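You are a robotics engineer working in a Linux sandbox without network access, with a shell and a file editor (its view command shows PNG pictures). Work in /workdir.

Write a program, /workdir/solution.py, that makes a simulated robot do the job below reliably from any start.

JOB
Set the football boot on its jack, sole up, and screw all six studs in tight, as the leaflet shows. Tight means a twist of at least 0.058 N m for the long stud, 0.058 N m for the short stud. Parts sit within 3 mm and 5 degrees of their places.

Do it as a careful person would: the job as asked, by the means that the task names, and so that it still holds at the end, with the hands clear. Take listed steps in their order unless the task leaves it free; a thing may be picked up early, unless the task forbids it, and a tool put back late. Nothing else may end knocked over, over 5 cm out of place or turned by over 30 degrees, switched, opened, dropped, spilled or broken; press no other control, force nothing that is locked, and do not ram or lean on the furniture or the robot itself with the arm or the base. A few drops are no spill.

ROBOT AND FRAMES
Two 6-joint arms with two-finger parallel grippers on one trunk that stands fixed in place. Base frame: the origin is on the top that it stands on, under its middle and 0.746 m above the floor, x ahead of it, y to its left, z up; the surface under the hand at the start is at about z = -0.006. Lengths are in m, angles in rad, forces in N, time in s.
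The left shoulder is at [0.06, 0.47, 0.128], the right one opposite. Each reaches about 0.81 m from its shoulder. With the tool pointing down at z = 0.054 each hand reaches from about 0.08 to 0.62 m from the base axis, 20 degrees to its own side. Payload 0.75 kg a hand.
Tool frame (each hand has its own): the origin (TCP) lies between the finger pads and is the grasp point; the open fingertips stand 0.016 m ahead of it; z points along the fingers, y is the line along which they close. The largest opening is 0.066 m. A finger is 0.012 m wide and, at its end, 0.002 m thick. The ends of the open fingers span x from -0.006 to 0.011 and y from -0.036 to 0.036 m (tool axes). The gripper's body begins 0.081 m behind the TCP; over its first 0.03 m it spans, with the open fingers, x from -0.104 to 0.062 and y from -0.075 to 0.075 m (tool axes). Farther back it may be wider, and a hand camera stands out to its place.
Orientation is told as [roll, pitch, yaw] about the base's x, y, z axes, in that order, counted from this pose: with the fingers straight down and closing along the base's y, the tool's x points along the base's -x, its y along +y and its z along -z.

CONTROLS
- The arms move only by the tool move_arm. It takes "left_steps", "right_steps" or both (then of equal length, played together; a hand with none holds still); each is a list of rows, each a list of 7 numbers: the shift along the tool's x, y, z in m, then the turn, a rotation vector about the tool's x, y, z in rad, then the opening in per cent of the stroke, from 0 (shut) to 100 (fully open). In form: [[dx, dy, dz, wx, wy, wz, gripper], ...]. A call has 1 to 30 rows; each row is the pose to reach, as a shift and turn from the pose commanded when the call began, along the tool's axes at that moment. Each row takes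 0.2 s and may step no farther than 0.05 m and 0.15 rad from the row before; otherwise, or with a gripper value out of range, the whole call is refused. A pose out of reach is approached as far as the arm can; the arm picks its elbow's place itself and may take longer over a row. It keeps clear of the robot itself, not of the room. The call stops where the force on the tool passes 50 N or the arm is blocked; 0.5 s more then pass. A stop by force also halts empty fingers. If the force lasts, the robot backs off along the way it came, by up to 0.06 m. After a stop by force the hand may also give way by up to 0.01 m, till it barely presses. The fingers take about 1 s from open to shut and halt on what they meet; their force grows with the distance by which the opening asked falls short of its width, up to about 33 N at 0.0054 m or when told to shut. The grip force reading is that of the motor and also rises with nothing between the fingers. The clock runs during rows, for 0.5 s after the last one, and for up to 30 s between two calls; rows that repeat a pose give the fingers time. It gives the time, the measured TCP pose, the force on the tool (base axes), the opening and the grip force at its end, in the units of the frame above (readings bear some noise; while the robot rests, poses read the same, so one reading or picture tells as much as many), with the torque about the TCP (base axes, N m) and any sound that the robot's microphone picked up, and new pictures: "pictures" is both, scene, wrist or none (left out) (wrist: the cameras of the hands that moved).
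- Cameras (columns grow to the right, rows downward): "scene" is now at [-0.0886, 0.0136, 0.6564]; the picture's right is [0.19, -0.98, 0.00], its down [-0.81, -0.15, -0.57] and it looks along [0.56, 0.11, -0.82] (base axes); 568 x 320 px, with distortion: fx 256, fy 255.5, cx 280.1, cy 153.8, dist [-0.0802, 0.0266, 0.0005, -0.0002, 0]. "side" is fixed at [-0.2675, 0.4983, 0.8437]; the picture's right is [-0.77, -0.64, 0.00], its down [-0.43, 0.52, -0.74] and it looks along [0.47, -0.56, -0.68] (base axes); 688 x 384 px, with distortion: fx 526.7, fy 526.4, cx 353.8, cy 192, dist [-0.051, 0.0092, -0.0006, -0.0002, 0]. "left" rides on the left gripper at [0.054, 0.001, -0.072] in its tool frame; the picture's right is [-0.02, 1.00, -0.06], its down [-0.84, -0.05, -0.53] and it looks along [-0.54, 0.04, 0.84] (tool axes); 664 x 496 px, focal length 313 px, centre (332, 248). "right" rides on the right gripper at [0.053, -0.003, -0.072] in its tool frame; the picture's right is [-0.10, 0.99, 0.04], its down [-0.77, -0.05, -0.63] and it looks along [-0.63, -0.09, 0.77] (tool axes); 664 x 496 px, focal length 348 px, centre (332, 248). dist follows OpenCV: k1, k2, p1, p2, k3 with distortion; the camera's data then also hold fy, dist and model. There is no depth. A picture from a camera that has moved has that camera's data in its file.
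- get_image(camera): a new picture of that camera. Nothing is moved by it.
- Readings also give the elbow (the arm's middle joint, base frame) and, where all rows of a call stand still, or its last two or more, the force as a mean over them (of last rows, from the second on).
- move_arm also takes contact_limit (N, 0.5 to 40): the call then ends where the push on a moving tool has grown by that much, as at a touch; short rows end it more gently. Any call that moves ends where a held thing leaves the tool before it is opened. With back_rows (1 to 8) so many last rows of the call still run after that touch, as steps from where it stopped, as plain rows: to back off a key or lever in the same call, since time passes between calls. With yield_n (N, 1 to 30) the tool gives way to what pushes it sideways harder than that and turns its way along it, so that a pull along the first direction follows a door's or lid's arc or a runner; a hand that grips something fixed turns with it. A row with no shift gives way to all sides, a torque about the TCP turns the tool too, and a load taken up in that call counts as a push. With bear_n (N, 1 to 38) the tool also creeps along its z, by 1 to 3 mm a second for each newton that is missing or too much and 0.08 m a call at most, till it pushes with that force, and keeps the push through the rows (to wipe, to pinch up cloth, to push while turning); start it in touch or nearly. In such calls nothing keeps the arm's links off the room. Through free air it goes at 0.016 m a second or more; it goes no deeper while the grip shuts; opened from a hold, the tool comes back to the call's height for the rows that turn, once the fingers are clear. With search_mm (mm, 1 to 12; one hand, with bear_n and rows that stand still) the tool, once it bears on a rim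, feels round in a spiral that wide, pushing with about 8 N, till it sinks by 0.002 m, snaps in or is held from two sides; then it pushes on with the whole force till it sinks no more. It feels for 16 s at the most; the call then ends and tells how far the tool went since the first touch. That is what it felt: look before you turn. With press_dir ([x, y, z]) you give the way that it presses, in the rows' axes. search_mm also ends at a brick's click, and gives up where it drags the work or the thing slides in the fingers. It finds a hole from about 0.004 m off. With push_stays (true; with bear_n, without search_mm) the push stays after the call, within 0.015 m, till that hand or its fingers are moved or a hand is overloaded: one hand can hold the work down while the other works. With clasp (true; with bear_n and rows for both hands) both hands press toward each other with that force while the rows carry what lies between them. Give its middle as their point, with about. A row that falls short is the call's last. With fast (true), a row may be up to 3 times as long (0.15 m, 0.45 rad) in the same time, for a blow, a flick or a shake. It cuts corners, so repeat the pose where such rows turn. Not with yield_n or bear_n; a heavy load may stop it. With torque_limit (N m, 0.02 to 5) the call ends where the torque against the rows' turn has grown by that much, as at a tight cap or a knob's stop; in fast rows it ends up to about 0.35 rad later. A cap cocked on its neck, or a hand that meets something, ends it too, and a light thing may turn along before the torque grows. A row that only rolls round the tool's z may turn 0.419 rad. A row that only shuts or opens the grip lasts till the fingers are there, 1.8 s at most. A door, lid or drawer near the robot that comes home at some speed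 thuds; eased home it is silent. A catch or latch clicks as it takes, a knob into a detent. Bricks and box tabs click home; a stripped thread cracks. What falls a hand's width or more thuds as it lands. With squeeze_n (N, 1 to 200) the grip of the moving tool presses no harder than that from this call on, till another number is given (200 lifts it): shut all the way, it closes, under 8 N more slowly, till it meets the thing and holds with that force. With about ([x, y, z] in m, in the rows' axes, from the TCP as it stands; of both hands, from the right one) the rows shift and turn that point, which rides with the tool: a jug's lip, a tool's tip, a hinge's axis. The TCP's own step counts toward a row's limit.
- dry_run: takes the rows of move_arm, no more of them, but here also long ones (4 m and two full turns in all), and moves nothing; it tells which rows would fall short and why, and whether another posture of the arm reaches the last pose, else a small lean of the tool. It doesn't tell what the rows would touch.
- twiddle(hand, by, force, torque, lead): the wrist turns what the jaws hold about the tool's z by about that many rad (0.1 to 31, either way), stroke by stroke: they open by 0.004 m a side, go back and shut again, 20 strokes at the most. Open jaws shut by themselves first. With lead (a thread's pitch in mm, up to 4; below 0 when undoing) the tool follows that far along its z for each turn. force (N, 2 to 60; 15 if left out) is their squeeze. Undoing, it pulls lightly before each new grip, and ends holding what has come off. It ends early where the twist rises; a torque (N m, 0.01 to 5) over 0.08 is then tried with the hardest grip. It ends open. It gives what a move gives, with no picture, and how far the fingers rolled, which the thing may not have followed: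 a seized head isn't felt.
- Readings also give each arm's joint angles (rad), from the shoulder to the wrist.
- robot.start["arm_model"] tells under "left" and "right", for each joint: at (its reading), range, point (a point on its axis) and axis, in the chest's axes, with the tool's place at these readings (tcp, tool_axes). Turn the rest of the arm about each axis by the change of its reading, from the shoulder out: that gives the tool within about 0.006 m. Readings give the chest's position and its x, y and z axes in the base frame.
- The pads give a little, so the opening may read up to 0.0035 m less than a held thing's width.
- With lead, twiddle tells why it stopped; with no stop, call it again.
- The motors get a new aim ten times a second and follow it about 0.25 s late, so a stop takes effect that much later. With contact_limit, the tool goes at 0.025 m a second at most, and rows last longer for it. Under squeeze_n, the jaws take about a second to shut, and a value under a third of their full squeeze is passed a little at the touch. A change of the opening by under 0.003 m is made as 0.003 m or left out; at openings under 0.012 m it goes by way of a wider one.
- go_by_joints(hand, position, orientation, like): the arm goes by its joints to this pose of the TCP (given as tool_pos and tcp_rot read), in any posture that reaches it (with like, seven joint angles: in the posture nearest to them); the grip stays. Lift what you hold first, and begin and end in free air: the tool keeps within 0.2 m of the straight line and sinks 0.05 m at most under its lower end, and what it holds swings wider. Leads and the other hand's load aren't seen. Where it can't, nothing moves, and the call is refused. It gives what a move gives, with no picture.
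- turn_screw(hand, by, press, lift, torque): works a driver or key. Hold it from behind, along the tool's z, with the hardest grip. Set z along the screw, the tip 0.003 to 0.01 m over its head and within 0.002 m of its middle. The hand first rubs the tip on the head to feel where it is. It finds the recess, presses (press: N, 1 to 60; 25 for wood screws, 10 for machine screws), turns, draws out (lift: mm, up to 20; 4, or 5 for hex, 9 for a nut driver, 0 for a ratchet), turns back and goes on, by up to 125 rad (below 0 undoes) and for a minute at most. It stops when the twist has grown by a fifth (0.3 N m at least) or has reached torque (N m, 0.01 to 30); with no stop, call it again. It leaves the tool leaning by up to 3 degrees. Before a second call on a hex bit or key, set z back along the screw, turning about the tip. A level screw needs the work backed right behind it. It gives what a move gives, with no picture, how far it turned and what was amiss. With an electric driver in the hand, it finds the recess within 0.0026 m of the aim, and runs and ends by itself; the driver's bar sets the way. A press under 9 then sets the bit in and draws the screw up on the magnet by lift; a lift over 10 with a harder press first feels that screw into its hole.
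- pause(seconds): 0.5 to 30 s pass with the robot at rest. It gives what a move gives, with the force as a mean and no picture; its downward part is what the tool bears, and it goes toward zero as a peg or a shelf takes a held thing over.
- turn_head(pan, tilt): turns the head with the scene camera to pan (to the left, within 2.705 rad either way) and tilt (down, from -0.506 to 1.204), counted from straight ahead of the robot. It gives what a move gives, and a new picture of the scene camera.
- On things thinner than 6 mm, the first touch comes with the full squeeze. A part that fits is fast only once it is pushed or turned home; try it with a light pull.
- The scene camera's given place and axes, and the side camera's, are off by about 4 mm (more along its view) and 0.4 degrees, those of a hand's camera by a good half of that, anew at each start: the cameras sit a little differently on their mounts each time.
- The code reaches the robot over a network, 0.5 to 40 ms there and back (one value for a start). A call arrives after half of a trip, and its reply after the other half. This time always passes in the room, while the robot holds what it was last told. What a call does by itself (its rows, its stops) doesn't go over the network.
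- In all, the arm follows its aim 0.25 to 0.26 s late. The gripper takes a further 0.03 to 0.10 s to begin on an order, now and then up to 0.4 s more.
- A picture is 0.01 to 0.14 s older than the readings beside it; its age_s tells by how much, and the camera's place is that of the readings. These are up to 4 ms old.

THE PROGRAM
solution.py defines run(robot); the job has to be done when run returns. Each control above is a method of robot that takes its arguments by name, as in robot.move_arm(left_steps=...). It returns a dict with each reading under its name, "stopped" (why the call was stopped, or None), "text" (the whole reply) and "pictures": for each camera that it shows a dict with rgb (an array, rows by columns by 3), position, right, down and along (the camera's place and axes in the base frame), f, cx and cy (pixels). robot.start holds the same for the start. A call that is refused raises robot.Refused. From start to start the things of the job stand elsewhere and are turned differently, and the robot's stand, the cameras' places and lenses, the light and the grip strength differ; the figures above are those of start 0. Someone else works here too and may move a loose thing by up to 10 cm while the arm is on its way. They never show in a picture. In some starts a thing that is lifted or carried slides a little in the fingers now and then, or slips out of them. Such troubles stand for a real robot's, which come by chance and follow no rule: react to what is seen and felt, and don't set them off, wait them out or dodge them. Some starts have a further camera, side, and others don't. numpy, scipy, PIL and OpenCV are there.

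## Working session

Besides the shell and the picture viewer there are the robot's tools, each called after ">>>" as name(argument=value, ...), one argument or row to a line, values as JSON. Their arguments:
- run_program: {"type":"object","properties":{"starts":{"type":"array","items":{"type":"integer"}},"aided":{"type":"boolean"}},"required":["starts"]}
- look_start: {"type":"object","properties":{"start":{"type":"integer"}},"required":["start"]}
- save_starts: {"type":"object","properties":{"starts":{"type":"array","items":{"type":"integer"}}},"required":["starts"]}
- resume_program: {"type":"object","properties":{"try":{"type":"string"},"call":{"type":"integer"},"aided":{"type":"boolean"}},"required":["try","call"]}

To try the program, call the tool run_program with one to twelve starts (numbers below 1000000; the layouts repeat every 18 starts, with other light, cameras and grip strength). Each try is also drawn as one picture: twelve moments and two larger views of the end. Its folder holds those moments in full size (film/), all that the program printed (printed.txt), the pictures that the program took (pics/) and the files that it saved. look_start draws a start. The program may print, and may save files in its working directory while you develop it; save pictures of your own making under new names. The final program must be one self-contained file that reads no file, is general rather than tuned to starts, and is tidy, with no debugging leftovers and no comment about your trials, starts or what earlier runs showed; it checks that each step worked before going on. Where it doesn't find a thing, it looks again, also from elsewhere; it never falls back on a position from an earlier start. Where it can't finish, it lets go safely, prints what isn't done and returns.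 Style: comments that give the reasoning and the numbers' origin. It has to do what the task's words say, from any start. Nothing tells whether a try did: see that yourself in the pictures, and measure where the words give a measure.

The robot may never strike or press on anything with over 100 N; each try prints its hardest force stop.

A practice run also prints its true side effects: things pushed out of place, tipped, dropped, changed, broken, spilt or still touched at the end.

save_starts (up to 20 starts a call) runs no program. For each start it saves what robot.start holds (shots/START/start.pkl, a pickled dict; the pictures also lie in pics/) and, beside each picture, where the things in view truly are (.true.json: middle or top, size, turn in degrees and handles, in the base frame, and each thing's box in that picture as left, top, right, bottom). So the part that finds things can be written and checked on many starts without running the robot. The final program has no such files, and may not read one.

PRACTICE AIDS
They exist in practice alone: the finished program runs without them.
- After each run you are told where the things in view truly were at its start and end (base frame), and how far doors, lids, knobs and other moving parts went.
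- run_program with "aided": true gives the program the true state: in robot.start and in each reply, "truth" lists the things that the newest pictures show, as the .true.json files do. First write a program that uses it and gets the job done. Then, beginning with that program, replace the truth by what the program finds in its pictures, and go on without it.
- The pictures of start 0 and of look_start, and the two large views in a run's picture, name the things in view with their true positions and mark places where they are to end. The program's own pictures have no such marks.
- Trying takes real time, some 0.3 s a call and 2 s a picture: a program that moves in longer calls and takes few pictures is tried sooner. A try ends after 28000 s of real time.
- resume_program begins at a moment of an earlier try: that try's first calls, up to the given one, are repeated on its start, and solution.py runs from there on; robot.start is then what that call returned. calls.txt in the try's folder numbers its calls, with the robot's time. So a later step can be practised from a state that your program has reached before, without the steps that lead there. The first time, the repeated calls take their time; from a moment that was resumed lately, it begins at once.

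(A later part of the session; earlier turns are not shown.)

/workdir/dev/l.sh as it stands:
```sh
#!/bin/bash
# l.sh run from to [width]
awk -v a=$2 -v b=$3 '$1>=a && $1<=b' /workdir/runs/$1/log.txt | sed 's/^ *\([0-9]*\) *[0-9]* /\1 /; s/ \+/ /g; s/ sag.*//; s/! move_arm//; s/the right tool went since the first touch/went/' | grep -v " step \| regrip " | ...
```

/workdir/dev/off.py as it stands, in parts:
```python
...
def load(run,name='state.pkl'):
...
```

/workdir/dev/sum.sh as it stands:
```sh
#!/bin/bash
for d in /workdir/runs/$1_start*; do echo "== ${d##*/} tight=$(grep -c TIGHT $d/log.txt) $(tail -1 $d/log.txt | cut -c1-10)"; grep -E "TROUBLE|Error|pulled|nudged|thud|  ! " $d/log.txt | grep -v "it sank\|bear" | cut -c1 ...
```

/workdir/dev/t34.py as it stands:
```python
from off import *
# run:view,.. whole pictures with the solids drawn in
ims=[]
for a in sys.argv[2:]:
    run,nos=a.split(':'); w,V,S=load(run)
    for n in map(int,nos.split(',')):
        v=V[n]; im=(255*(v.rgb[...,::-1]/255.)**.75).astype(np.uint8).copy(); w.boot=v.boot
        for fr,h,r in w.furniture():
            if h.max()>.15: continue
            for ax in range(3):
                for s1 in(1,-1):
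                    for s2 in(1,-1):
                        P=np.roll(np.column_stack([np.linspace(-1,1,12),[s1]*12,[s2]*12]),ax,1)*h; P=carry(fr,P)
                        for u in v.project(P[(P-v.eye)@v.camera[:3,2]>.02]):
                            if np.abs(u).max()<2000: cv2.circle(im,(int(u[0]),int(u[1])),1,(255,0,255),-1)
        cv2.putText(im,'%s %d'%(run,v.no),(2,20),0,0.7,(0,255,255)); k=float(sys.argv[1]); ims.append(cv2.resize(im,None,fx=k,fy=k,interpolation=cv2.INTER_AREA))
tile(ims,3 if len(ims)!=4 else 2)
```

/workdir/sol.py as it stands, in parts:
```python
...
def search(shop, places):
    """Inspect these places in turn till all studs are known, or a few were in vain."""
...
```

>>> run_program(
  starts=[52,53,54,55,56,57,58,59,60,61,62,63],
  aided=true,
)

```text
start 52: the program did not end by itself; ended at 102 s after 40 calls; force stops 0; side effects: none; picture: runs/032_start52/film.png
truly, at the start (base frame, m): football boot middle [0.265, 0.266, 0.036], turned -132.0 degrees; long stud middle [0.223, 0.044, 0.005], turned -34.0 degrees; long stud middle [0.171, -0.087, 0.005], turned 53.0 degrees; short stud middle [0.434, -0.138, 0.005], turned -119.0 degrees; short stud middle [0.276, 0.085, 0.014], turned 164.0 degrees; short stud middle [0.421, 0.127, 0.005], turned -69.0 degrees; short stud middle [0.33, -0.224, 0.005], turned 38.0 degrees; leaflet middle [0.605, 0.098, 0.13], turned -87.0 degrees
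truly, at the end (base frame, m): football boot middle [0.265, 0.266, 0.036], turned -132.0 degrees; long stud middle [0.223, 0.044, 0.005], turned -34.0 degrees; long stud middle [0.171, -0.087, 0.005], turned 53.0 degrees; short stud middle [0.434, -0.138, 0.005], turned -119.0 degrees; short stud middle [0.276, 0.085, 0.014], turned 164.0 degrees; short stud middle [0.421, 0.127, 0.005], turned -69.0 degrees; short stud middle [0.33, -0.224, 0.005], turned 38.0 degrees

start 53: the program ran to its end; ended at 1336 s after 836 calls; force stops 0; side effects: none; picture: runs/032_start53/film.png
truly, at the start (base frame, m): football boot middle [0.173, 0.209, 0.033], turned -134.0 degrees; long stud middle [0.094, -0.102, 0.001], turned 89.0 degrees; long stud middle [0.127, -0.245, 0.001], turned -179.0 degrees; short stud middle [0.372, 0.034, 0.001], turned 112.0 degrees; short stud middle [0.091, -0.159, 0.001], turned -101.0 degrees; short stud middle [0.163, 0.009, 0.001], turned 109.0 degrees; short stud middle [0.161, -0.268, 0.001], turned -127.0 degrees
truly, at the end (base frame, m): football boot middle [0.242, 0.016, 0.064], turned -100.0 degrees; long stud middle [0.275, 0.075, 0.11], turned 80.0 degrees; long stud middle [0.241, 0.081, 0.11], turned -46.0 degrees; short stud middle [0.262, -0.004, 0.108], turned -164.0 degrees; short stud middle [0.211, -0.04, 0.108], turned -11.0 degrees; short stud middle [0.222, 0.003, 0.108], turned 175.0 degrees; short stud middle [0.251, -0.047, 0.107], turned 88.0 degrees
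Done: the boot sits on its jack and all six studs are tight.

start 54: the program ran to its end; ended at 1418 s after 900 calls; force stops 1, the hardest at 54 N; side effects: none; picture: runs/032_start54/film.png
truly, at the start (base frame, m): football boot middle [0.278, 0.18, 0.034], turned -162.0 degrees; long stud middle [0.246, -0.271, 0.002], turned -180.0 degrees; long stud middle [0.353, -0.266, 0.002], turned 103.0 degrees; short stud middle [0.303, 0.022, 0.011], turned 146.0 degrees; short stud middle [0.208, -0.091, 0.002], turned 4.0 degrees; short stud middle [0.258, -0.304, 0.002], turned -148.0 degrees; short stud middle [0.328, -0.309, 0.002], turned -128.0 degrees; leaflet middle [0.494, -0.037, 0.127], turned -77.0 degrees
truly, at the end (base frame, m): football boot middle [0.263, -0.015, 0.065], turned -78.0 degrees; long stud middle [0.237, 0.045, 0.112], turned -77.0 degrees; long stud middle [0.27, 0.052, 0.112], turned -54.0 degrees; short stud middle [0.249, -0.034, 0.109], turned 150.0 degrees; short stud middle [0.255, -0.079, 0.109], turned 76.0 degrees; short stud middle [0.289, -0.025, 0.109], turned -67.0 degrees; short stud middle [0.295, -0.07, 0.109], turned 91.0 degrees
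Done: the boot sits on its jack and all six studs are tight.

start 55: the program ran to its end; ended at 1511 s after 930 calls; force stops 0; side effects: none; picture: runs/032_start55/film.png
truly, at the start (base frame, m): football boot middle [0.365, 0.205, 0.028], turned 166.0 degrees; long stud middle [0.23, -0.145, -0.003], turned 159.0 degrees; long stud middle [0.444, 0.109, -0.003], turned 175.0 degrees; short stud middle [0.306, 0.016, 0.007], turned 74.0 degrees; short stud middle [0.21, -0.217, -0.003], turned 19.0 degrees; short stud middle [0.223, -0.004, -0.003], turned -59.0 degrees; short stud middle [0.475, 0.043, -0.003], turned 160.0 degrees; leaflet middle [0.605, 0.038, 0.123], turned -91.0 degrees
truly, at the end (base frame, m): football boot middle [0.328, 0.041, 0.058], turned -91.0 degrees; long stud middle [0.317, 0.102, 0.102], turned -106.0 degrees; long stud middle [0.349, 0.101, 0.102], turned 34.0 degrees; short stud middle [0.348, 0.025, 0.099], turned 68.0 degrees; short stud middle [0.344, -0.017, 0.099], turned -49.0 degrees; short stud middle [0.305, -0.016, 0.099], turned -32.0 degrees; short stud middle [0.31, 0.026, 0.099], turned -113.0 degrees
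Done: the boot sits on its jack and all six studs are tight.

start 56: the program ran to its end; ended at 1269 s after 788 calls; force stops 0; side effects: none; picture: runs/032_start56/film.png
truly, at the start (base frame, m): football boot middle [0.244, 0.239, 0.035], turned 150.0 degrees; long stud middle [0.143, 0.042, 0.003], turned 59.0 degrees; long stud middle [0.261, -0.28, 0.003], turned 76.0 degrees; short stud middle [0.107, -0.066, 0.003], turned -162.0 degrees; short stud middle [0.322, -0.028, 0.003], turned 168.0 degrees; short stud middle [0.294, -0.166, 0.003], turned 3.0 degrees; short stud middle [0.144, -0.25, 0.003], turned 143.0 degrees; leaflet middle [0.486, -0.096, 0.128], turned -107.0 degrees
truly, at the end (base frame, m): football boot middle [0.246, 0.004, 0.065], turned -104.0 degrees; long stud middle [0.249, 0.067, 0.11], turned -132.0 degrees; long stud middle [0.281, 0.059, 0.11], turned -126.0 degrees; short stud middle [0.263, -0.016, 0.108], turned 81.0 degrees; short stud middle [0.21, -0.048, 0.107], turned 8.0 degrees; short stud middle [0.224, -0.007, 0.107], turned 10.0 degrees; short stud middle [0.249, -0.058, 0.107], turned -36.0 degrees
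Done: the boot sits on its jack and all six studs are tight.

start 57: the program ran to its end; ended at 1459 s after 743 calls; force stops 0; side effects: stud is still touched; stud was dropped, not set down; stud was turned back after it was tightened; picture: runs/032_start57/film.png
truly, at the start (base frame, m): football boot middle [0.241, 0.068, 0.035], turned -172.0 degrees; long stud middle [0.208, -0.017, 0.004], turned 18.0 degrees; long stud middle [0.294, -0.23, 0.004], turned 125.0 degrees; short stud middle [0.348, -0.079, 0.004], turned -94.0 degrees; short stud middle [0.35, -0.211, 0.004], turned -153.0 degrees; short stud middle [0.343, -0.126, 0.004], turned -113.0 degrees; short stud middle [0.125, -0.242, 0.004], turned 139.0 degrees; leaflet middle [0.551, -0.174, 0.129], turned -99.0 degrees
truly, at the end (base frame, m): football boot middle [0.224, -0.021, 0.028], turned -40.0 degrees; long stud middle [0.237, -0.03, 0.135], turned 177.0 degrees; long stud middle [0.145, -0.022, 0.016], turned 134.0 degrees; short stud middle [0.241, -0.095, 0.028], turned -39.0 degrees; short stud middle [0.241, -0.083, 0.066], turned 135.0 degrees; short stud middle [0.208, -0.067, 0.023], turned -38.0 degrees; short stud middle [0.208, -0.055, 0.061], turned 138.0 degrees; leaflet middle [0.551, -0.174, 0.129], turned -99.0 degrees
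Not done, because there is no free place to lay a stud: the boot is not on its jack, and 2 studs are not tight.
The left hand is not clear, because there is no free place to lay a stud.
The right hand is not clear, because there is no free place to lay a stud.

start 58: the program ran to its end; ended at 451 s after 201 calls; force stops 0; side effects: none; picture: runs/032_start58/film.png
truly, at the start (base frame, m): football boot middle [0.157, 0.244, 0.038], turned -111.0 degrees; long stud middle [0.294, 0.054, 0.004], turned 89.0 degrees; long stud middle [0.34, -0.04, 0.004], turned -82.0 degrees; short stud middle [0.153, 0.032, 0.004], turned 70.0 degrees; short stud middle [0.384, -0.156, 0.004], turned -48.0 degrees; short stud middle [0.298, 0.141, 0.004], turned -5.0 degrees; short stud middle [0.253, -0.081, 0.004], turned -77.0 degrees; leaflet middle [0.503, 0.044, 0.129], turned -76.0 degrees
truly, at the end (base frame, m): football boot middle [0.157, 0.244, 0.038], turned -111.0 degrees; long stud middle [0.294, 0.055, 0.004], turned 91.0 degrees; long stud middle [0.34, -0.04, 0.004], turned -82.0 degrees; short stud middle [0.111, 0.103, 0.004], turned 75.0 degrees; short stud middle [0.384, -0.156, 0.004], turned -48.0 degrees; short stud middle [0.298, 0.141, 0.004], turned -5.0 degrees; short stud middle [0.253, -0.081, 0.004], turned -77.0 degrees
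Not done, because the fingers did not close on the long stud: the boot is not on its jack, and 6 studs are not tight.

start 59: the program ran to its end; ended at 1436 s after 950 calls; force stops 0; side effects: none; picture: runs/032_start59/film.png
truly, at the start (base frame, m): football boot middle [0.266, 0.287, 0.04], turned -173.0 degrees; long stud middle [0.381, 0.026, 0.007], turned 169.0 degrees; long stud middle [0.19, 0.123, 0.017], turned 10.0 degrees; short stud middle [0.126, -0.032, 0.007], turned 146.0 degrees; short stud middle [0.265, 0.103, 0.017], turned 157.0 degrees; short stud middle [0.16, -0.157, 0.007], turned -97.0 degrees; short stud middle [0.208, 0.093, 0.017], turned -9.0 degrees; leaflet middle [0.537, 0.082, 0.132], turned -80.0 degrees
truly, at the end (base frame, m): football boot middle [0.221, 0.074, 0.072], turned -83.0 degrees; long stud middle [0.2, 0.137, 0.119], turned -112.0 degrees; long stud middle [0.235, 0.141, 0.119], turned 17.0 degrees; short stud middle [0.207, 0.01, 0.117], turned -44.0 degrees; short stud middle [0.248, 0.015, 0.117], turned -109.0 degrees; short stud middle [0.205, 0.055, 0.117], turned 53.0 degrees; short stud middle [0.246, 0.061, 0.117], turned 104.0 degrees
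Done: the boot sits on its jack and all six studs are tight.

start 60: the program ran to its end; ended at 1376 s after 880 calls; force stops 0; side effects: none; picture: runs/032_start60/film.png
truly, at the start (base frame, m): football boot middle [0.233, 0.288, 0.029], turned -157.0 degrees; long stud middle [0.306, -0.076, -0.002], turned -85.0 degrees; long stud middle [0.189, 0.121, -0.002], turned 96.0 degrees; short stud middle [0.417, -0.074, -0.002], turned 46.0 degrees; short stud middle [0.151, -0.025, -0.002], turned 93.0 degrees; short stud middle [0.315, 0.139, -0.001], turned -177.0 degrees; short stud middle [0.291, 0.024, 0.007], turned 60.0 degrees; leaflet middle [0.576, -0.009, 0.124], turned -94.0 degrees
truly, at the end (base frame, m): football boot middle [0.274, 0.044, 0.058], turned -97.0 degrees; long stud middle [0.269, 0.106, 0.102], turned -11.0 degrees; long stud middle [0.301, 0.103, 0.102], turned 153.0 degrees; short stud middle [0.285, -0.015, 0.1], turned -51.0 degrees; short stud middle [0.294, 0.027, 0.1], turned -58.0 degrees; short stud middle [0.255, 0.032, 0.1], turned -55.0 degrees; short stud middle [0.247, -0.01, 0.1], turned -31.0 degrees
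Done: the boot sits on its jack and all six studs are tight.

start 61: the program ran to its end; ended at 812 s after 308 calls; force stops 0; side effects: none; picture: runs/032_start61/film.png
truly, at the start (base frame, m): football boot middle [0.287, 0.248, 0.032], turned -110.0 degrees; long stud middle [0.265, -0.012, 0.001], turned -67.0 degrees; long stud middle [0.237, 0.04, 0.001], turned 105.0 degrees; short stud middle [0.224, -0.047, 0.001], turned -122.0 degrees; short stud middle [0.47, -0.179, 0.001], turned 62.0 degrees; short stud middle [0.286, 0.102, 0.01], turned 49.0 degrees; short stud middle [0.483, -0.114, 0.001], turned -61.0 degrees; leaflet middle [0.612, 0.174, 0.126], turned -80.0 degrees
truly, at the end (base frame, m): football boot middle [0.23, 0.011, 0.022], turned -61.0 degrees; long stud middle [0.17, -0.057, 0.001], turned -60.0 degrees; long stud middle [0.254, 0.038, 0.001], turned 99.0 degrees; short stud middle [0.22, -0.049, 0.001], turned -119.0 degrees; short stud middle [0.441, -0.208, 0.001], turned -60.0 degrees; short stud middle [0.173, 0.168, 0.001], turned -150.0 degrees; short stud middle [0.483, -0.114, 0.001], turned -61.0 degrees
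Not done, because the right arm finds no clear way: the boot is not on its jack, and 6 studs are not tight.

start 62: the program ran to its end; ended at 397 s after 87 calls; force stops 0; side effects: stud is still touched; picture: runs/032_start62/film.png
truly, at the start (base frame, m): football boot middle [0.276, 0.222, 0.037], turned -154.0 degrees; long stud middle [0.194, -0.173, 0.005], turned 167.0 degrees; long stud middle [0.287, -0.052, 0.015], turned -51.0 degrees; short stud middle [0.308, -0.163, 0.005], turned 40.0 degrees; short stud middle [0.368, -0.079, 0.005], turned 149.0 degrees; short stud middle [0.229, 0.08, 0.005], turned 148.0 degrees; short stud middle [0.291, -0.323, 0.005], turned 81.0 degrees; leaflet middle [0.532, -0.184, 0.131], turned -98.0 degrees
truly, at the end (base frame, m): football boot middle [0.276, 0.222, 0.037], turned -154.0 degrees; long stud middle [0.194, -0.173, 0.005], turned 167.0 degrees; long stud middle [0.285, -0.052, 0.038], turned 40.0 degrees; short stud middle [0.338, -0.161, 0.005], turned 44.0 degrees; short stud middle [0.368, -0.079, 0.005], turned 149.0 degrees; short stud middle [0.229, 0.08, 0.005], turned 148.0 degrees; short stud middle [0.291, -0.323, 0.005], turned 81.0 degrees; leaflet middle [0.532, -0.184, 0.131], turned -98.0 degrees
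Not done, because there is no free place to lay a stud: the boot is not on its jack, and 6 studs are not tight.
The right hand is not clear, because there is no free place to lay a stud.
The left hand is not clear, because there is no free place to lay a stud.

start 63: the program ran to its end; ended at 1430 s after 886 calls; force stops 0; side effects: none; picture: runs/032_start63/film.png
truly, at the start (base frame, m): football boot middle [0.226, 0.215, 0.039], turned -118.0 degrees; long stud middle [0.277, -0.036, 0.016], turned 35.0 degrees; long stud middle [0.282, -0.301, 0.006], turned 55.0 degrees; short stud middle [0.344, -0.071, 0.016], turned 7.0 degrees; short stud middle [0.315, -0.12, 0.006], turned -107.0 degrees; short stud middle [0.247, 0.047, 0.016], turned 64.0 degrees; short stud middle [0.234, -0.223, 0.006], turned 134.0 degrees; leaflet middle [0.524, 0.059, 0.132], turned -60.0 degrees
truly, at the end (base frame, m): football boot middle [0.273, -0.023, 0.069], turned -77.0 degrees; long stud middle [0.28, 0.044, 0.115], turned -28.0 degrees; long stud middle [0.247, 0.036, 0.115], turned -1.0 degrees; short stud middle [0.305, -0.077, 0.112], turned 82.0 degrees; short stud middle [0.259, -0.042, 0.112], turned -54.0 degrees; short stud middle [0.299, -0.033, 0.113], turned -158.0 degrees; short stud middle [0.265, -0.086, 0.112], turned 118.0 degrees
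Done: the boot sits on its jack and all six studs are tight.
```

```bash
cd /workdir && dev/sum.sh 032 130 8
```

```text
== 032_start52 tight=0   38   89 
== 032_start53 tight=6  835 1260 
 140  363    ! move_arm ['the right tool went since the first touch: [-0.0011, -0.001, -0.0008]']
== 032_start54 tight=6  899 1382 
 121  310    ! move_arm ['the right tool went since the first touch: [0.0024, -0.0056, -0.0042]']
 132  354    ! move_arm ['the right tool went since the first touch: [0.001, -0.0051, -0.0042]']
 142  411    ! move_arm ['right hand out of reach, approached as far as the arm can: row 5 (row 5: the arm is stretched; short by 
 549  934    ! move_arm ['stopped in row 3 (right hand): the force on the tool passed its limit at 54 N (the readings are from aft
 549  934 TROUBLE the right arm was stopped in row 3 (right hand): the force on the tool passed its limit at 54 N (the readings ar
== 032_start55 tight=6  929 1455 
 152  389    ! move_arm ['the right tool went since the first touch: [0.0034, -0.0009, -0.0003]']
 162  436    ! move_arm ['the right tool went since the first touch: [-0.0014, 0.0064, 0.0007]']
 170  481    ! move_arm ['the right tool went since the first touch: [0.0, -0.0015, -0.0002]']
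 437  809 TROUBLE the fingers did not close on the short stud
 814 1298 pulled 7.123 [-0.37 -0.23  6.08]
 815 1300 TROUBLE the thread does not catch the long stud
== 032_start56 tight=6  787 1181 
 129  334    ! move_arm ['the right tool went since the first touch: [-0.0011, -0.0009, -0.0001]']
== 032_start57 tight=4  743 1546 
 179  425    ! move_arm ['the right tool went since the first touch: [-0.0011, 0.0012, -0.0008]']
 682 1051 TROUBLE the long stud sits badly in the fingers
 716 1109 pulled 2.750 [ 1.07 -1.63  3.  ]
 719 1115 TROUBLE the long stud sits badly in the fingers
 721 1123    ! move_arm ['stopped in row 16 (right hand): the held thing left the tool; the commanded pose is now the measured one
 721 1123 TROUBLE the right arm was stopped in row 16 (right hand): the held thing left the tool; the commanded pose is now the me
 733 1144 TROUBLE the sole is not to be seen where it should be
 734 1169 TROUBLE there is no free place to lay a stud
== 032_start58 tight=0  199  403 
 101  244 TROUBLE the fingers did not close on the long stud
 115  265 TROUBLE the fingers did not close on the long stud
 129  287 TROUBLE the fingers did not close on the long stud
 143  313 TROUBLE the fingers did not close on the long stud
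 157  332 TROUBLE the fingers did not close on the long stud
 171  355 TROUBLE the fingers did not close on the long stud
 185  374 TROUBLE the fingers did not close on the long stud
 199  403 TROUBLE the fingers did not close on the long stud
== 032_start59 tight=6  949 1415 
 152  387    ! move_arm ['right hand out of reach, approached as far as the arm can: row 5 (row 5: the arm is stretched; short by 
 163  429    ! move_arm ['right hand out of reach, approached as far as the arm can: row 5 (row 5: the arm is stretched; short by 
 710 1096 pulled 3.523 [-0.36 -0.37  3.8 ]
 711 1098 TROUBLE the thread does not catch the long stud
 848 1291 pulled 7.286 [0.04 0.78 7.3 ]
== 032_start60 tight=6  879 1358 
  99  273 nudged left [13.   35.71  0.  ] [ 0.63 -1.4   0.34] [ 0.  0. -1.] est y4 t48 | truth ('short', [0.327, 0.165, -0.002], 8
 798 1251 pulled 1.531 [-0.96 -0.41  1.9 ]
== 032_start61 tight=0  301  962 
 143  334    ! move_arm ['right hand out of reach, approached as far as the arm can: row 2, 3, 4, 5 (row 2: the arm is stretched; 
 147  357    ! move_arm ['right hand out of reach, approached as far as the arm can: row 3 (row 3: the arm is stretched; short by 
 154  390    ! move_arm ['the right tool went since the first touch: [-0.0009, 0.006, -0.0005]']
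 165  444    ! move_arm ['the right tool went since the first touch: [-0.0022, -0.0046, -0.0021]']
 169  459    ! move_arm ['right hand out of reach, approached as far as the arm can: row 3 (row 3: the arm is stretched; short by 
 176  482    ! move_arm ['right hand out of reach, approached as far as the arm can: row 5 (row 5: the arm is stretched; short by 
 187  529    ! move_arm ['the right tool went since the first touch: [0.0028, -0.004, -0.001]']
 198  568    ! move_arm ['right hand out of reach, approached as far as the arm can: row 4, 5 (row 4: the arm is stretched; short 
== 032_start62 tight=0   87  574 
  58  149 nudged right [38.  0.  0.] [-0.37  0.83  0.18] [ 0.07  0.04 -1.  ] est y40 t89 | truth ('short', [0.338, -0.161, 0.005],
  74  199 TROUBLE there is no free place to lay a stud
  75  228 TROUBLE there is no free place to lay a stud
  76  257 TROUBLE there is no free place to lay a stud
  77  298 TROUBLE there is no free place to lay a stud
  78  322 TROUBLE there is no free place to lay a stud
  79  352 TROUBLE there is no free place to lay a stud
  80  394 TROUBLE there is no free place to lay a stud
== 032_start63 tight=6  885 1328 
 128  320    ! move_arm ['the right tool went since the first touch: [0.0012, 0.004, -0.002]']
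 139  377    ! move_arm ['the right tool went since the first touch: [-0.0016, -0.0016, 0.0007]']
```

```bash
cd /workdir; cat runs/032_start52/printed.txt | tail -5; tail -3 runs/032_start52/log.txt | cut -c1-200; tail -3 runs/032_start52/calls.txt; ls runs/032_start52; dev/l.sh 032_start58 90 116 170; dev/l.sh 032_start62 58 74 170
```

```text
  33   74 inspect 15 short 1.462 [278.48  87.84  13.8 ] est y163 t89 | truth ('short', [0.276, 0.085, 0.014], 164.0, 90) 0.292
  35   80 inspect 16 short 1.403 [424.44 128.45   4.36] est y-68 t89 | truth ('short', [0.421, 0.127, 0.005], -69.0, 90) 0.371
  38   89 inspect 17 short 1.570 [ 439.16 -135.97    4.36] est y-118 t89 | truth ('short', [0.434, -0.138, 0.005], -119.0, 90) 0.589
38 97.2 s get_image
39 101.8 s move_arm
40 101.8 s get_image
calls.txt
film
film.png
log.txt
pics
printed.txt
solution.py
v000.png
v001.png
v002.png
v003.png
v004.png
v005.png
v006.png
v007.png
v008.png
v009.png
v010.png
v011.png
v012.png
v013.png
v014.png
v015.png
v016.png
v017.png
v018.png
90 inspect 36 short 1.514 [113.47 103.37 0.94] est y76 t89 | truth ('short', [0.111, 0.103, 0.004], 75.0, 90) 0.538
93 pick 37 left long 1.325 [ 0.04 1.12 -0.11] 1.240 est y93 t89 | truth ('long ', [0.294, 0.054, 0.004], 89.0, 90)
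99 gripped [ 0.63 1.82 -5.63] 0
101 TROUBLE the fingers did not close on the long stud
104 inspect 38 long 1.197 [295.67 54.45 0.94] est y93 t89 | truth ('long ', [0.294, 0.054, 0.004], 89.0, 90) 0.604
107 pick 39 left long 1.398 [-0.58 0.22 0.61] 1.182 est y93 t89 | truth ('long ', [0.294, 0.054, 0.004], 89.0, 90)
113 gripped [-0.6 1.1 -3.98] 0
115 TROUBLE the fingers did not close on the long stud
58 nudged right [38. 0. 0.] [-0.37 0.83 0.18] [ 0.07 0.04 -1. ] est y40 t89 | truth ('short', [0.338, -0.161, 0.005], 21.0, 90)
62 inspect 21 short 1.436 [ 344.41 -162.24 3.12] est y44 t89 | truth ('short', [0.338, -0.161, 0.005], 44.0, 90) 0.493
66 pick 22 left long 0.506 [0.86 0.86 0.79] 0.604 est y-48 t89 | truth ('long ', [0.287, -0.052, 0.015], -51.0, 90)
73 gripped [-0.74 0.85 -0.44] 0.013
74 TROUBLE there is no free place to lay a stud
```

```bash
cd /workdir/dev; cat > t43.py <<'E'
import re,glob,sys,numpy as np,pickle
np.set_printoptions(precision=1,suppress=True,linewidth=200)
for d in sorted(sum((glob.glob('../runs/%s_*'%a) for a in sys.argv[1:]),[]),key=lambda d:int(d.split('start')[1])%18):
    E=[];G=[]
    for l in open(d+'/log.txt'):
        m=re.search(r"inspect \d+ \w+ ([\d.]+) \[(.*?)\].*truth \('.*?', \[(.*?)\]",l)
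        if m and float(m[1])>.85:
            e=np.array(m[2].split(),float)-np.array(m[3].split(','),float)*1e3
            if np.abs(e).max()<15: E.append(e)
        m=re.search(r"gripped \[(.*?)\]",l)
        if m: G.append(float(m[1].split()[2]))
    try: S=pickle.load(open(d+'/state.pkl','rb')); x=('%.3f'%S['numbers'][4],S['errors'][0][8:11]*1e3,S['errors'][1][8:11]*1e3)
    except Exception: x=()
    print(d[8:],int(d.split('start')[1])%18,np.mean(E,0),np.std(E,0),'grip z %.1f'%np.median(G or [0]),*x)
E
python3 t43.py 030 032; sed -n 215,265p ../src/40_bench.py;  python3 t34.py 0.7 032_start58:37,38 032_start62:22
```

```text
030_start36 0 [-5.2  1.3 -1.1] [2.4 1.4 0.2] grip z -0.4 0.995 [-0.  -1.9  5.8] [2.  3.  0.1]
032_start54 0 [-3.7  0.4 -1.3] [2.  1.3 0.2] grip z 0.0 0.997 [ 2.   0.4 -0.3] [-0.   0.4 -1.4]
030_start37 1 [6.8 3.7 2.4] [1.6 1.6 0.2] grip z 0.0 0.942 [ 0.   2.4 -0.2] [ 1.2  2.3 -5.4]
032_start55 1 [6.5 4.  1.2] [2.2 1.4 0.2] grip z -0.1 0.941 [-1.1 -0.7  3.5] [-1.4  1.1  1.4]
030_start38 2 [2.  1.9 0.2] [2.4 0.7 0. ] grip z -0.0 0.969 [ 2.9 -1.  -4. ] [ 1.4 -2.2 -1. ]
032_start56 2 [-0.2  1.3  0.4] [2.9 1.6 0. ] grip z -0.2 0.969 [ 1.   1.3 -0.7] [ 0.8 -1.   3. ]
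030_start39 3 [ 2.8 -2.1 -0.3] [1.4 1.4 0. ] grip z -0.1 0.959 [ 2.3  0.8 -1. ] [ 0.9  0.9 -0.8]
032_start57 3 [ 1.6 -1.1 -1.9] [0.8 0.9 0. ] grip z -0.1 0.958 [-0.5  2.1  2.7] [-3.1 -0.4  3.7]
030_start40 4 [ 3.4  0.7 -1.7] [1.6 0.8 0. ] grip z 0.1 1.016 [3.2 0.2 1.4] [-2.3  1.2  1.7]
032_start58 4 [ 2.   0.4 -3.1] [0.9 0.9 0. ] grip z -4.2 1.016 [-1.7  1.4 -2.5] [-1.4 -1.6  1.3]
030_start41 5 [7.2 3.5 1.2] [1.5 1.3 0. ] grip z 0.2 1.016 [0.7 0.1 2.3] [ 1.5 -1.2 -5.6]
032_start59 5 [5.8 2.  0.2] [1.4 1.6 0. ] grip z -0.1 1.015 [ 0.9  1.7 -0.9] [ 3.5  1.1 -3.4]
032_start60 6 [ 1.1 -1.2  1. ] [0.7 1.5 0.2] grip z -0.1 0.942 [ 2.5  1.8 -0.1] [ 3.2  1.1 -2.8]
032_start61 7 [-0.5 -2.3 -1.9] [0.9 1.1 0.1] grip z -0.1 0.940 [-2.2  5.8  2.9] [ 1.5 -0.9  0.6]
030_start44 8 [ 3.9 -0.4 -1.5] [1.1 1.4 0.2] grip z -1.6 0.958 [1.6 1.1 1.2] [-2.1 -1.2 -1.8]
032_start62 8 [ 4.9 -0.1 -2. ] [1.1 0.9 0.2] grip z -0.4 0.958 [-0.  -3.2  0.9] [-0.5  0.7 -0.2]
030_start45 9 [-1.4  0.6 -1.3] [1.8 0.9 3.3] grip z 0.2 0.982 [-5.2  0.9  4.4] [ 3.5 -0.9  0.2]
032_start63 9 [-2.2  1.5  1.2] [1.7 0.9 0.2] grip z -0.0 0.981 [ 2.3  0.2 -2.6] [ 0.4  1.  -5. ]
030_start46 10 [ 2.7 -0.8 -0.7] [1.2 0.6 0.2] grip z 0.1 0.992 [ 3.8 -1.7 -2.5] [-1.8  0.6  1.6]
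030_start47 11 [ 1.5  0.2 -2.3] [1.1 0.8 0.2] grip z -0.1 0.957 [ 3.9 -1.  -0.3] [-3.6 -3.4 -0.3]
030_start50 14 [ 2.2 -0.8 -5. ] [1.6 1.3 0. ] grip z -0.6 0.995 [ 0.4 -0.4  2.3] [-2.9 -0.2  2.6]
030_start51 15 [-1.1 -3.9 -2.1] [1.9 1.6 0.1] grip z -0.2 0.987 [ 1.3 -1.   3. ] [-1.7  2.6 -1.9]
032_start52 16 [ 3.7  2.1 -0.5] [1.1 0.6 0.2] grip z 0.0
032_start53 17 [ 1.8 -3.3 -1. ] [1.5 0.9 0. ] grip z 0.1 0.993 [1.3 0.3 1.8] [ 1.5 -0.9  0.3]
                pixel, fit = find_shape(view, pose(self.jack[:3, :3], place),
                                        outline(shape * self.mm, 0.7 * MM), reach)
                if fit > (0.36 if reach > 2 else 0.25):
                    found[index] = pixel
        self.sightings[view] = found

    def misses(self, view, errors, places):
        view.place(errors)
        seen = self.sightings[view]
        # A bolt's shiny head is found less exactly than a hole.
        weights = np.where(np.array(list(seen)) < 6, 1, 0.5)[:, None]
        return (weights * (view.project(places[list(seen)]) - list(seen.values()))).ravel()

    def solve(self, rounds=4):
        """Adjust the arms' errors and the bench to all sightings; gives the median miss in px."""
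        spread = np.r_[np.tile(self.ARM_SPREAD, 2), self.SPREAD]
        prior = np.r_[np.zeros(28), self.guess]
        for k, arm in enumerate(self.arms):
            if self.camera_offsets[arm]:
                prior[14 * k + 8:14 * k + 11] = np.median(self.camera_offsets[arm], 0)
        x = np.r_[self.arms[0].errors, self.arms[1].errors, self.numbers]
        # The fingertips fix where the camera is as seen from them, 0.1 m along its view, so
        # a turn of the camera has to come with the matching shift.
        mixing = np.eye(36)
        for k in (0, 14):
            mixing[k + 8:k + 11, k + 11:k + 14] = np.cross(np.eye(3), [-0.05, 0, 0.085]).T
        weighted = mixing / spread[:, None]
        for count in range(rounds):
            normal, slope, all_misses = weighted.T @ weighted, weighted.T @ weighted @ (x - prior), []
            places = self.landmarks(x[28:])
            nudged = [self.landmarks(x[28:] + 1e-5 * step) for step in np.eye(8)]
            for view in filter(self.sightings.get, self.sightings):
                own = 14 * self.arms.index(view.arm) + np.arange(14)
                columns = [self.misses(view, x[own] + 1e-5 * step, places) for step in np.eye(14)]
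                columns += [self.misses(view, x[own], others) for others in nudged]
                miss = self.misses(view, x[own], places)
                jacobian, used = (np.array(columns) - miss).T / 1e-5, np.r_[own, 28:36]
                # Good sightings agree to 0.3 px; wild ones lose their weight round by round.
                weights = 1 / 0.3 ** 2 / (1 + (miss / max(0.7, 20 / 5 ** count)) ** 2)
                normal[np.ix_(used, used)] += jacobian.T @ (weights[:, None] * jacobian)
                slope[used] += jacobian.T @ (weights * miss)
                all_misses += list(np.abs(miss))
            x = x - np.linalg.solve(normal, slope)
        self.arms[0].errors, self.arms[1].errors, self.numbers = x[:14], x[14:28], x[28:]
        for view in self.sightings:
            view.place(view.arm.errors)
        return float(np.median(all_misses)) if all_misses else math.inf
```

View /workdir/dev/v.png

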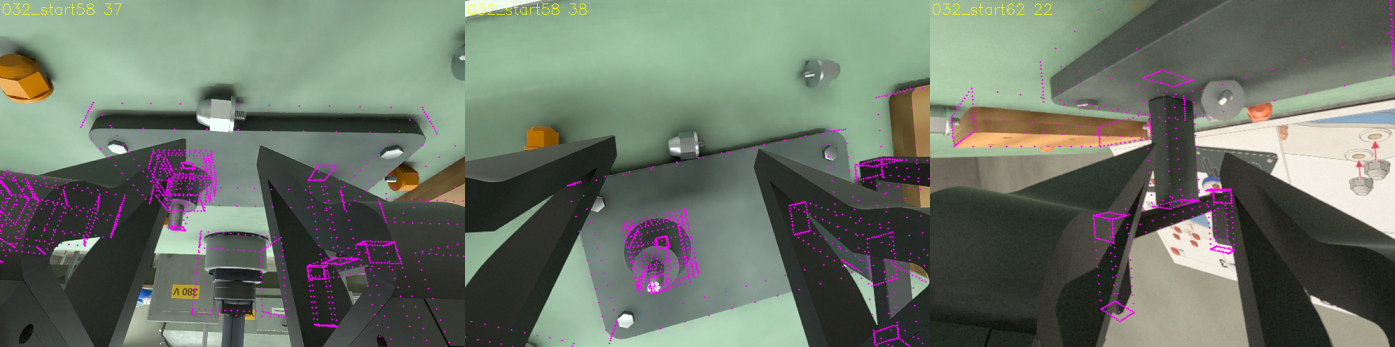

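```bash
cd /workdir && wc src/* && cat build.sh
```

```text
    24     73    526 src/00_head.py
   236   1286   9194 src/10_geometry.py
   278   1721  13964 src/20_arm.py
   199   1142   9380 src/30_view.py
   263   1720  13989 src/40_bench.py
   240   1649  12383 src/50_boot.py
   244   1790  13317 src/60_studs.py
   155    831   7537 src/70_workshop.py
   271   1598  12451 src/80_mount.py
   297   1840  14314 src/84_fetch.py
   295   1989  14806 src/86_screw.py
    79    342   3148 src/90_run.py
  2581  15981 125009 total
#!/bin/bash
cd /workdir; cat src/[0-9]*.py > sol.py; cat sol.py "$@" > solution.py; python3 -m py_compile solution.py
```

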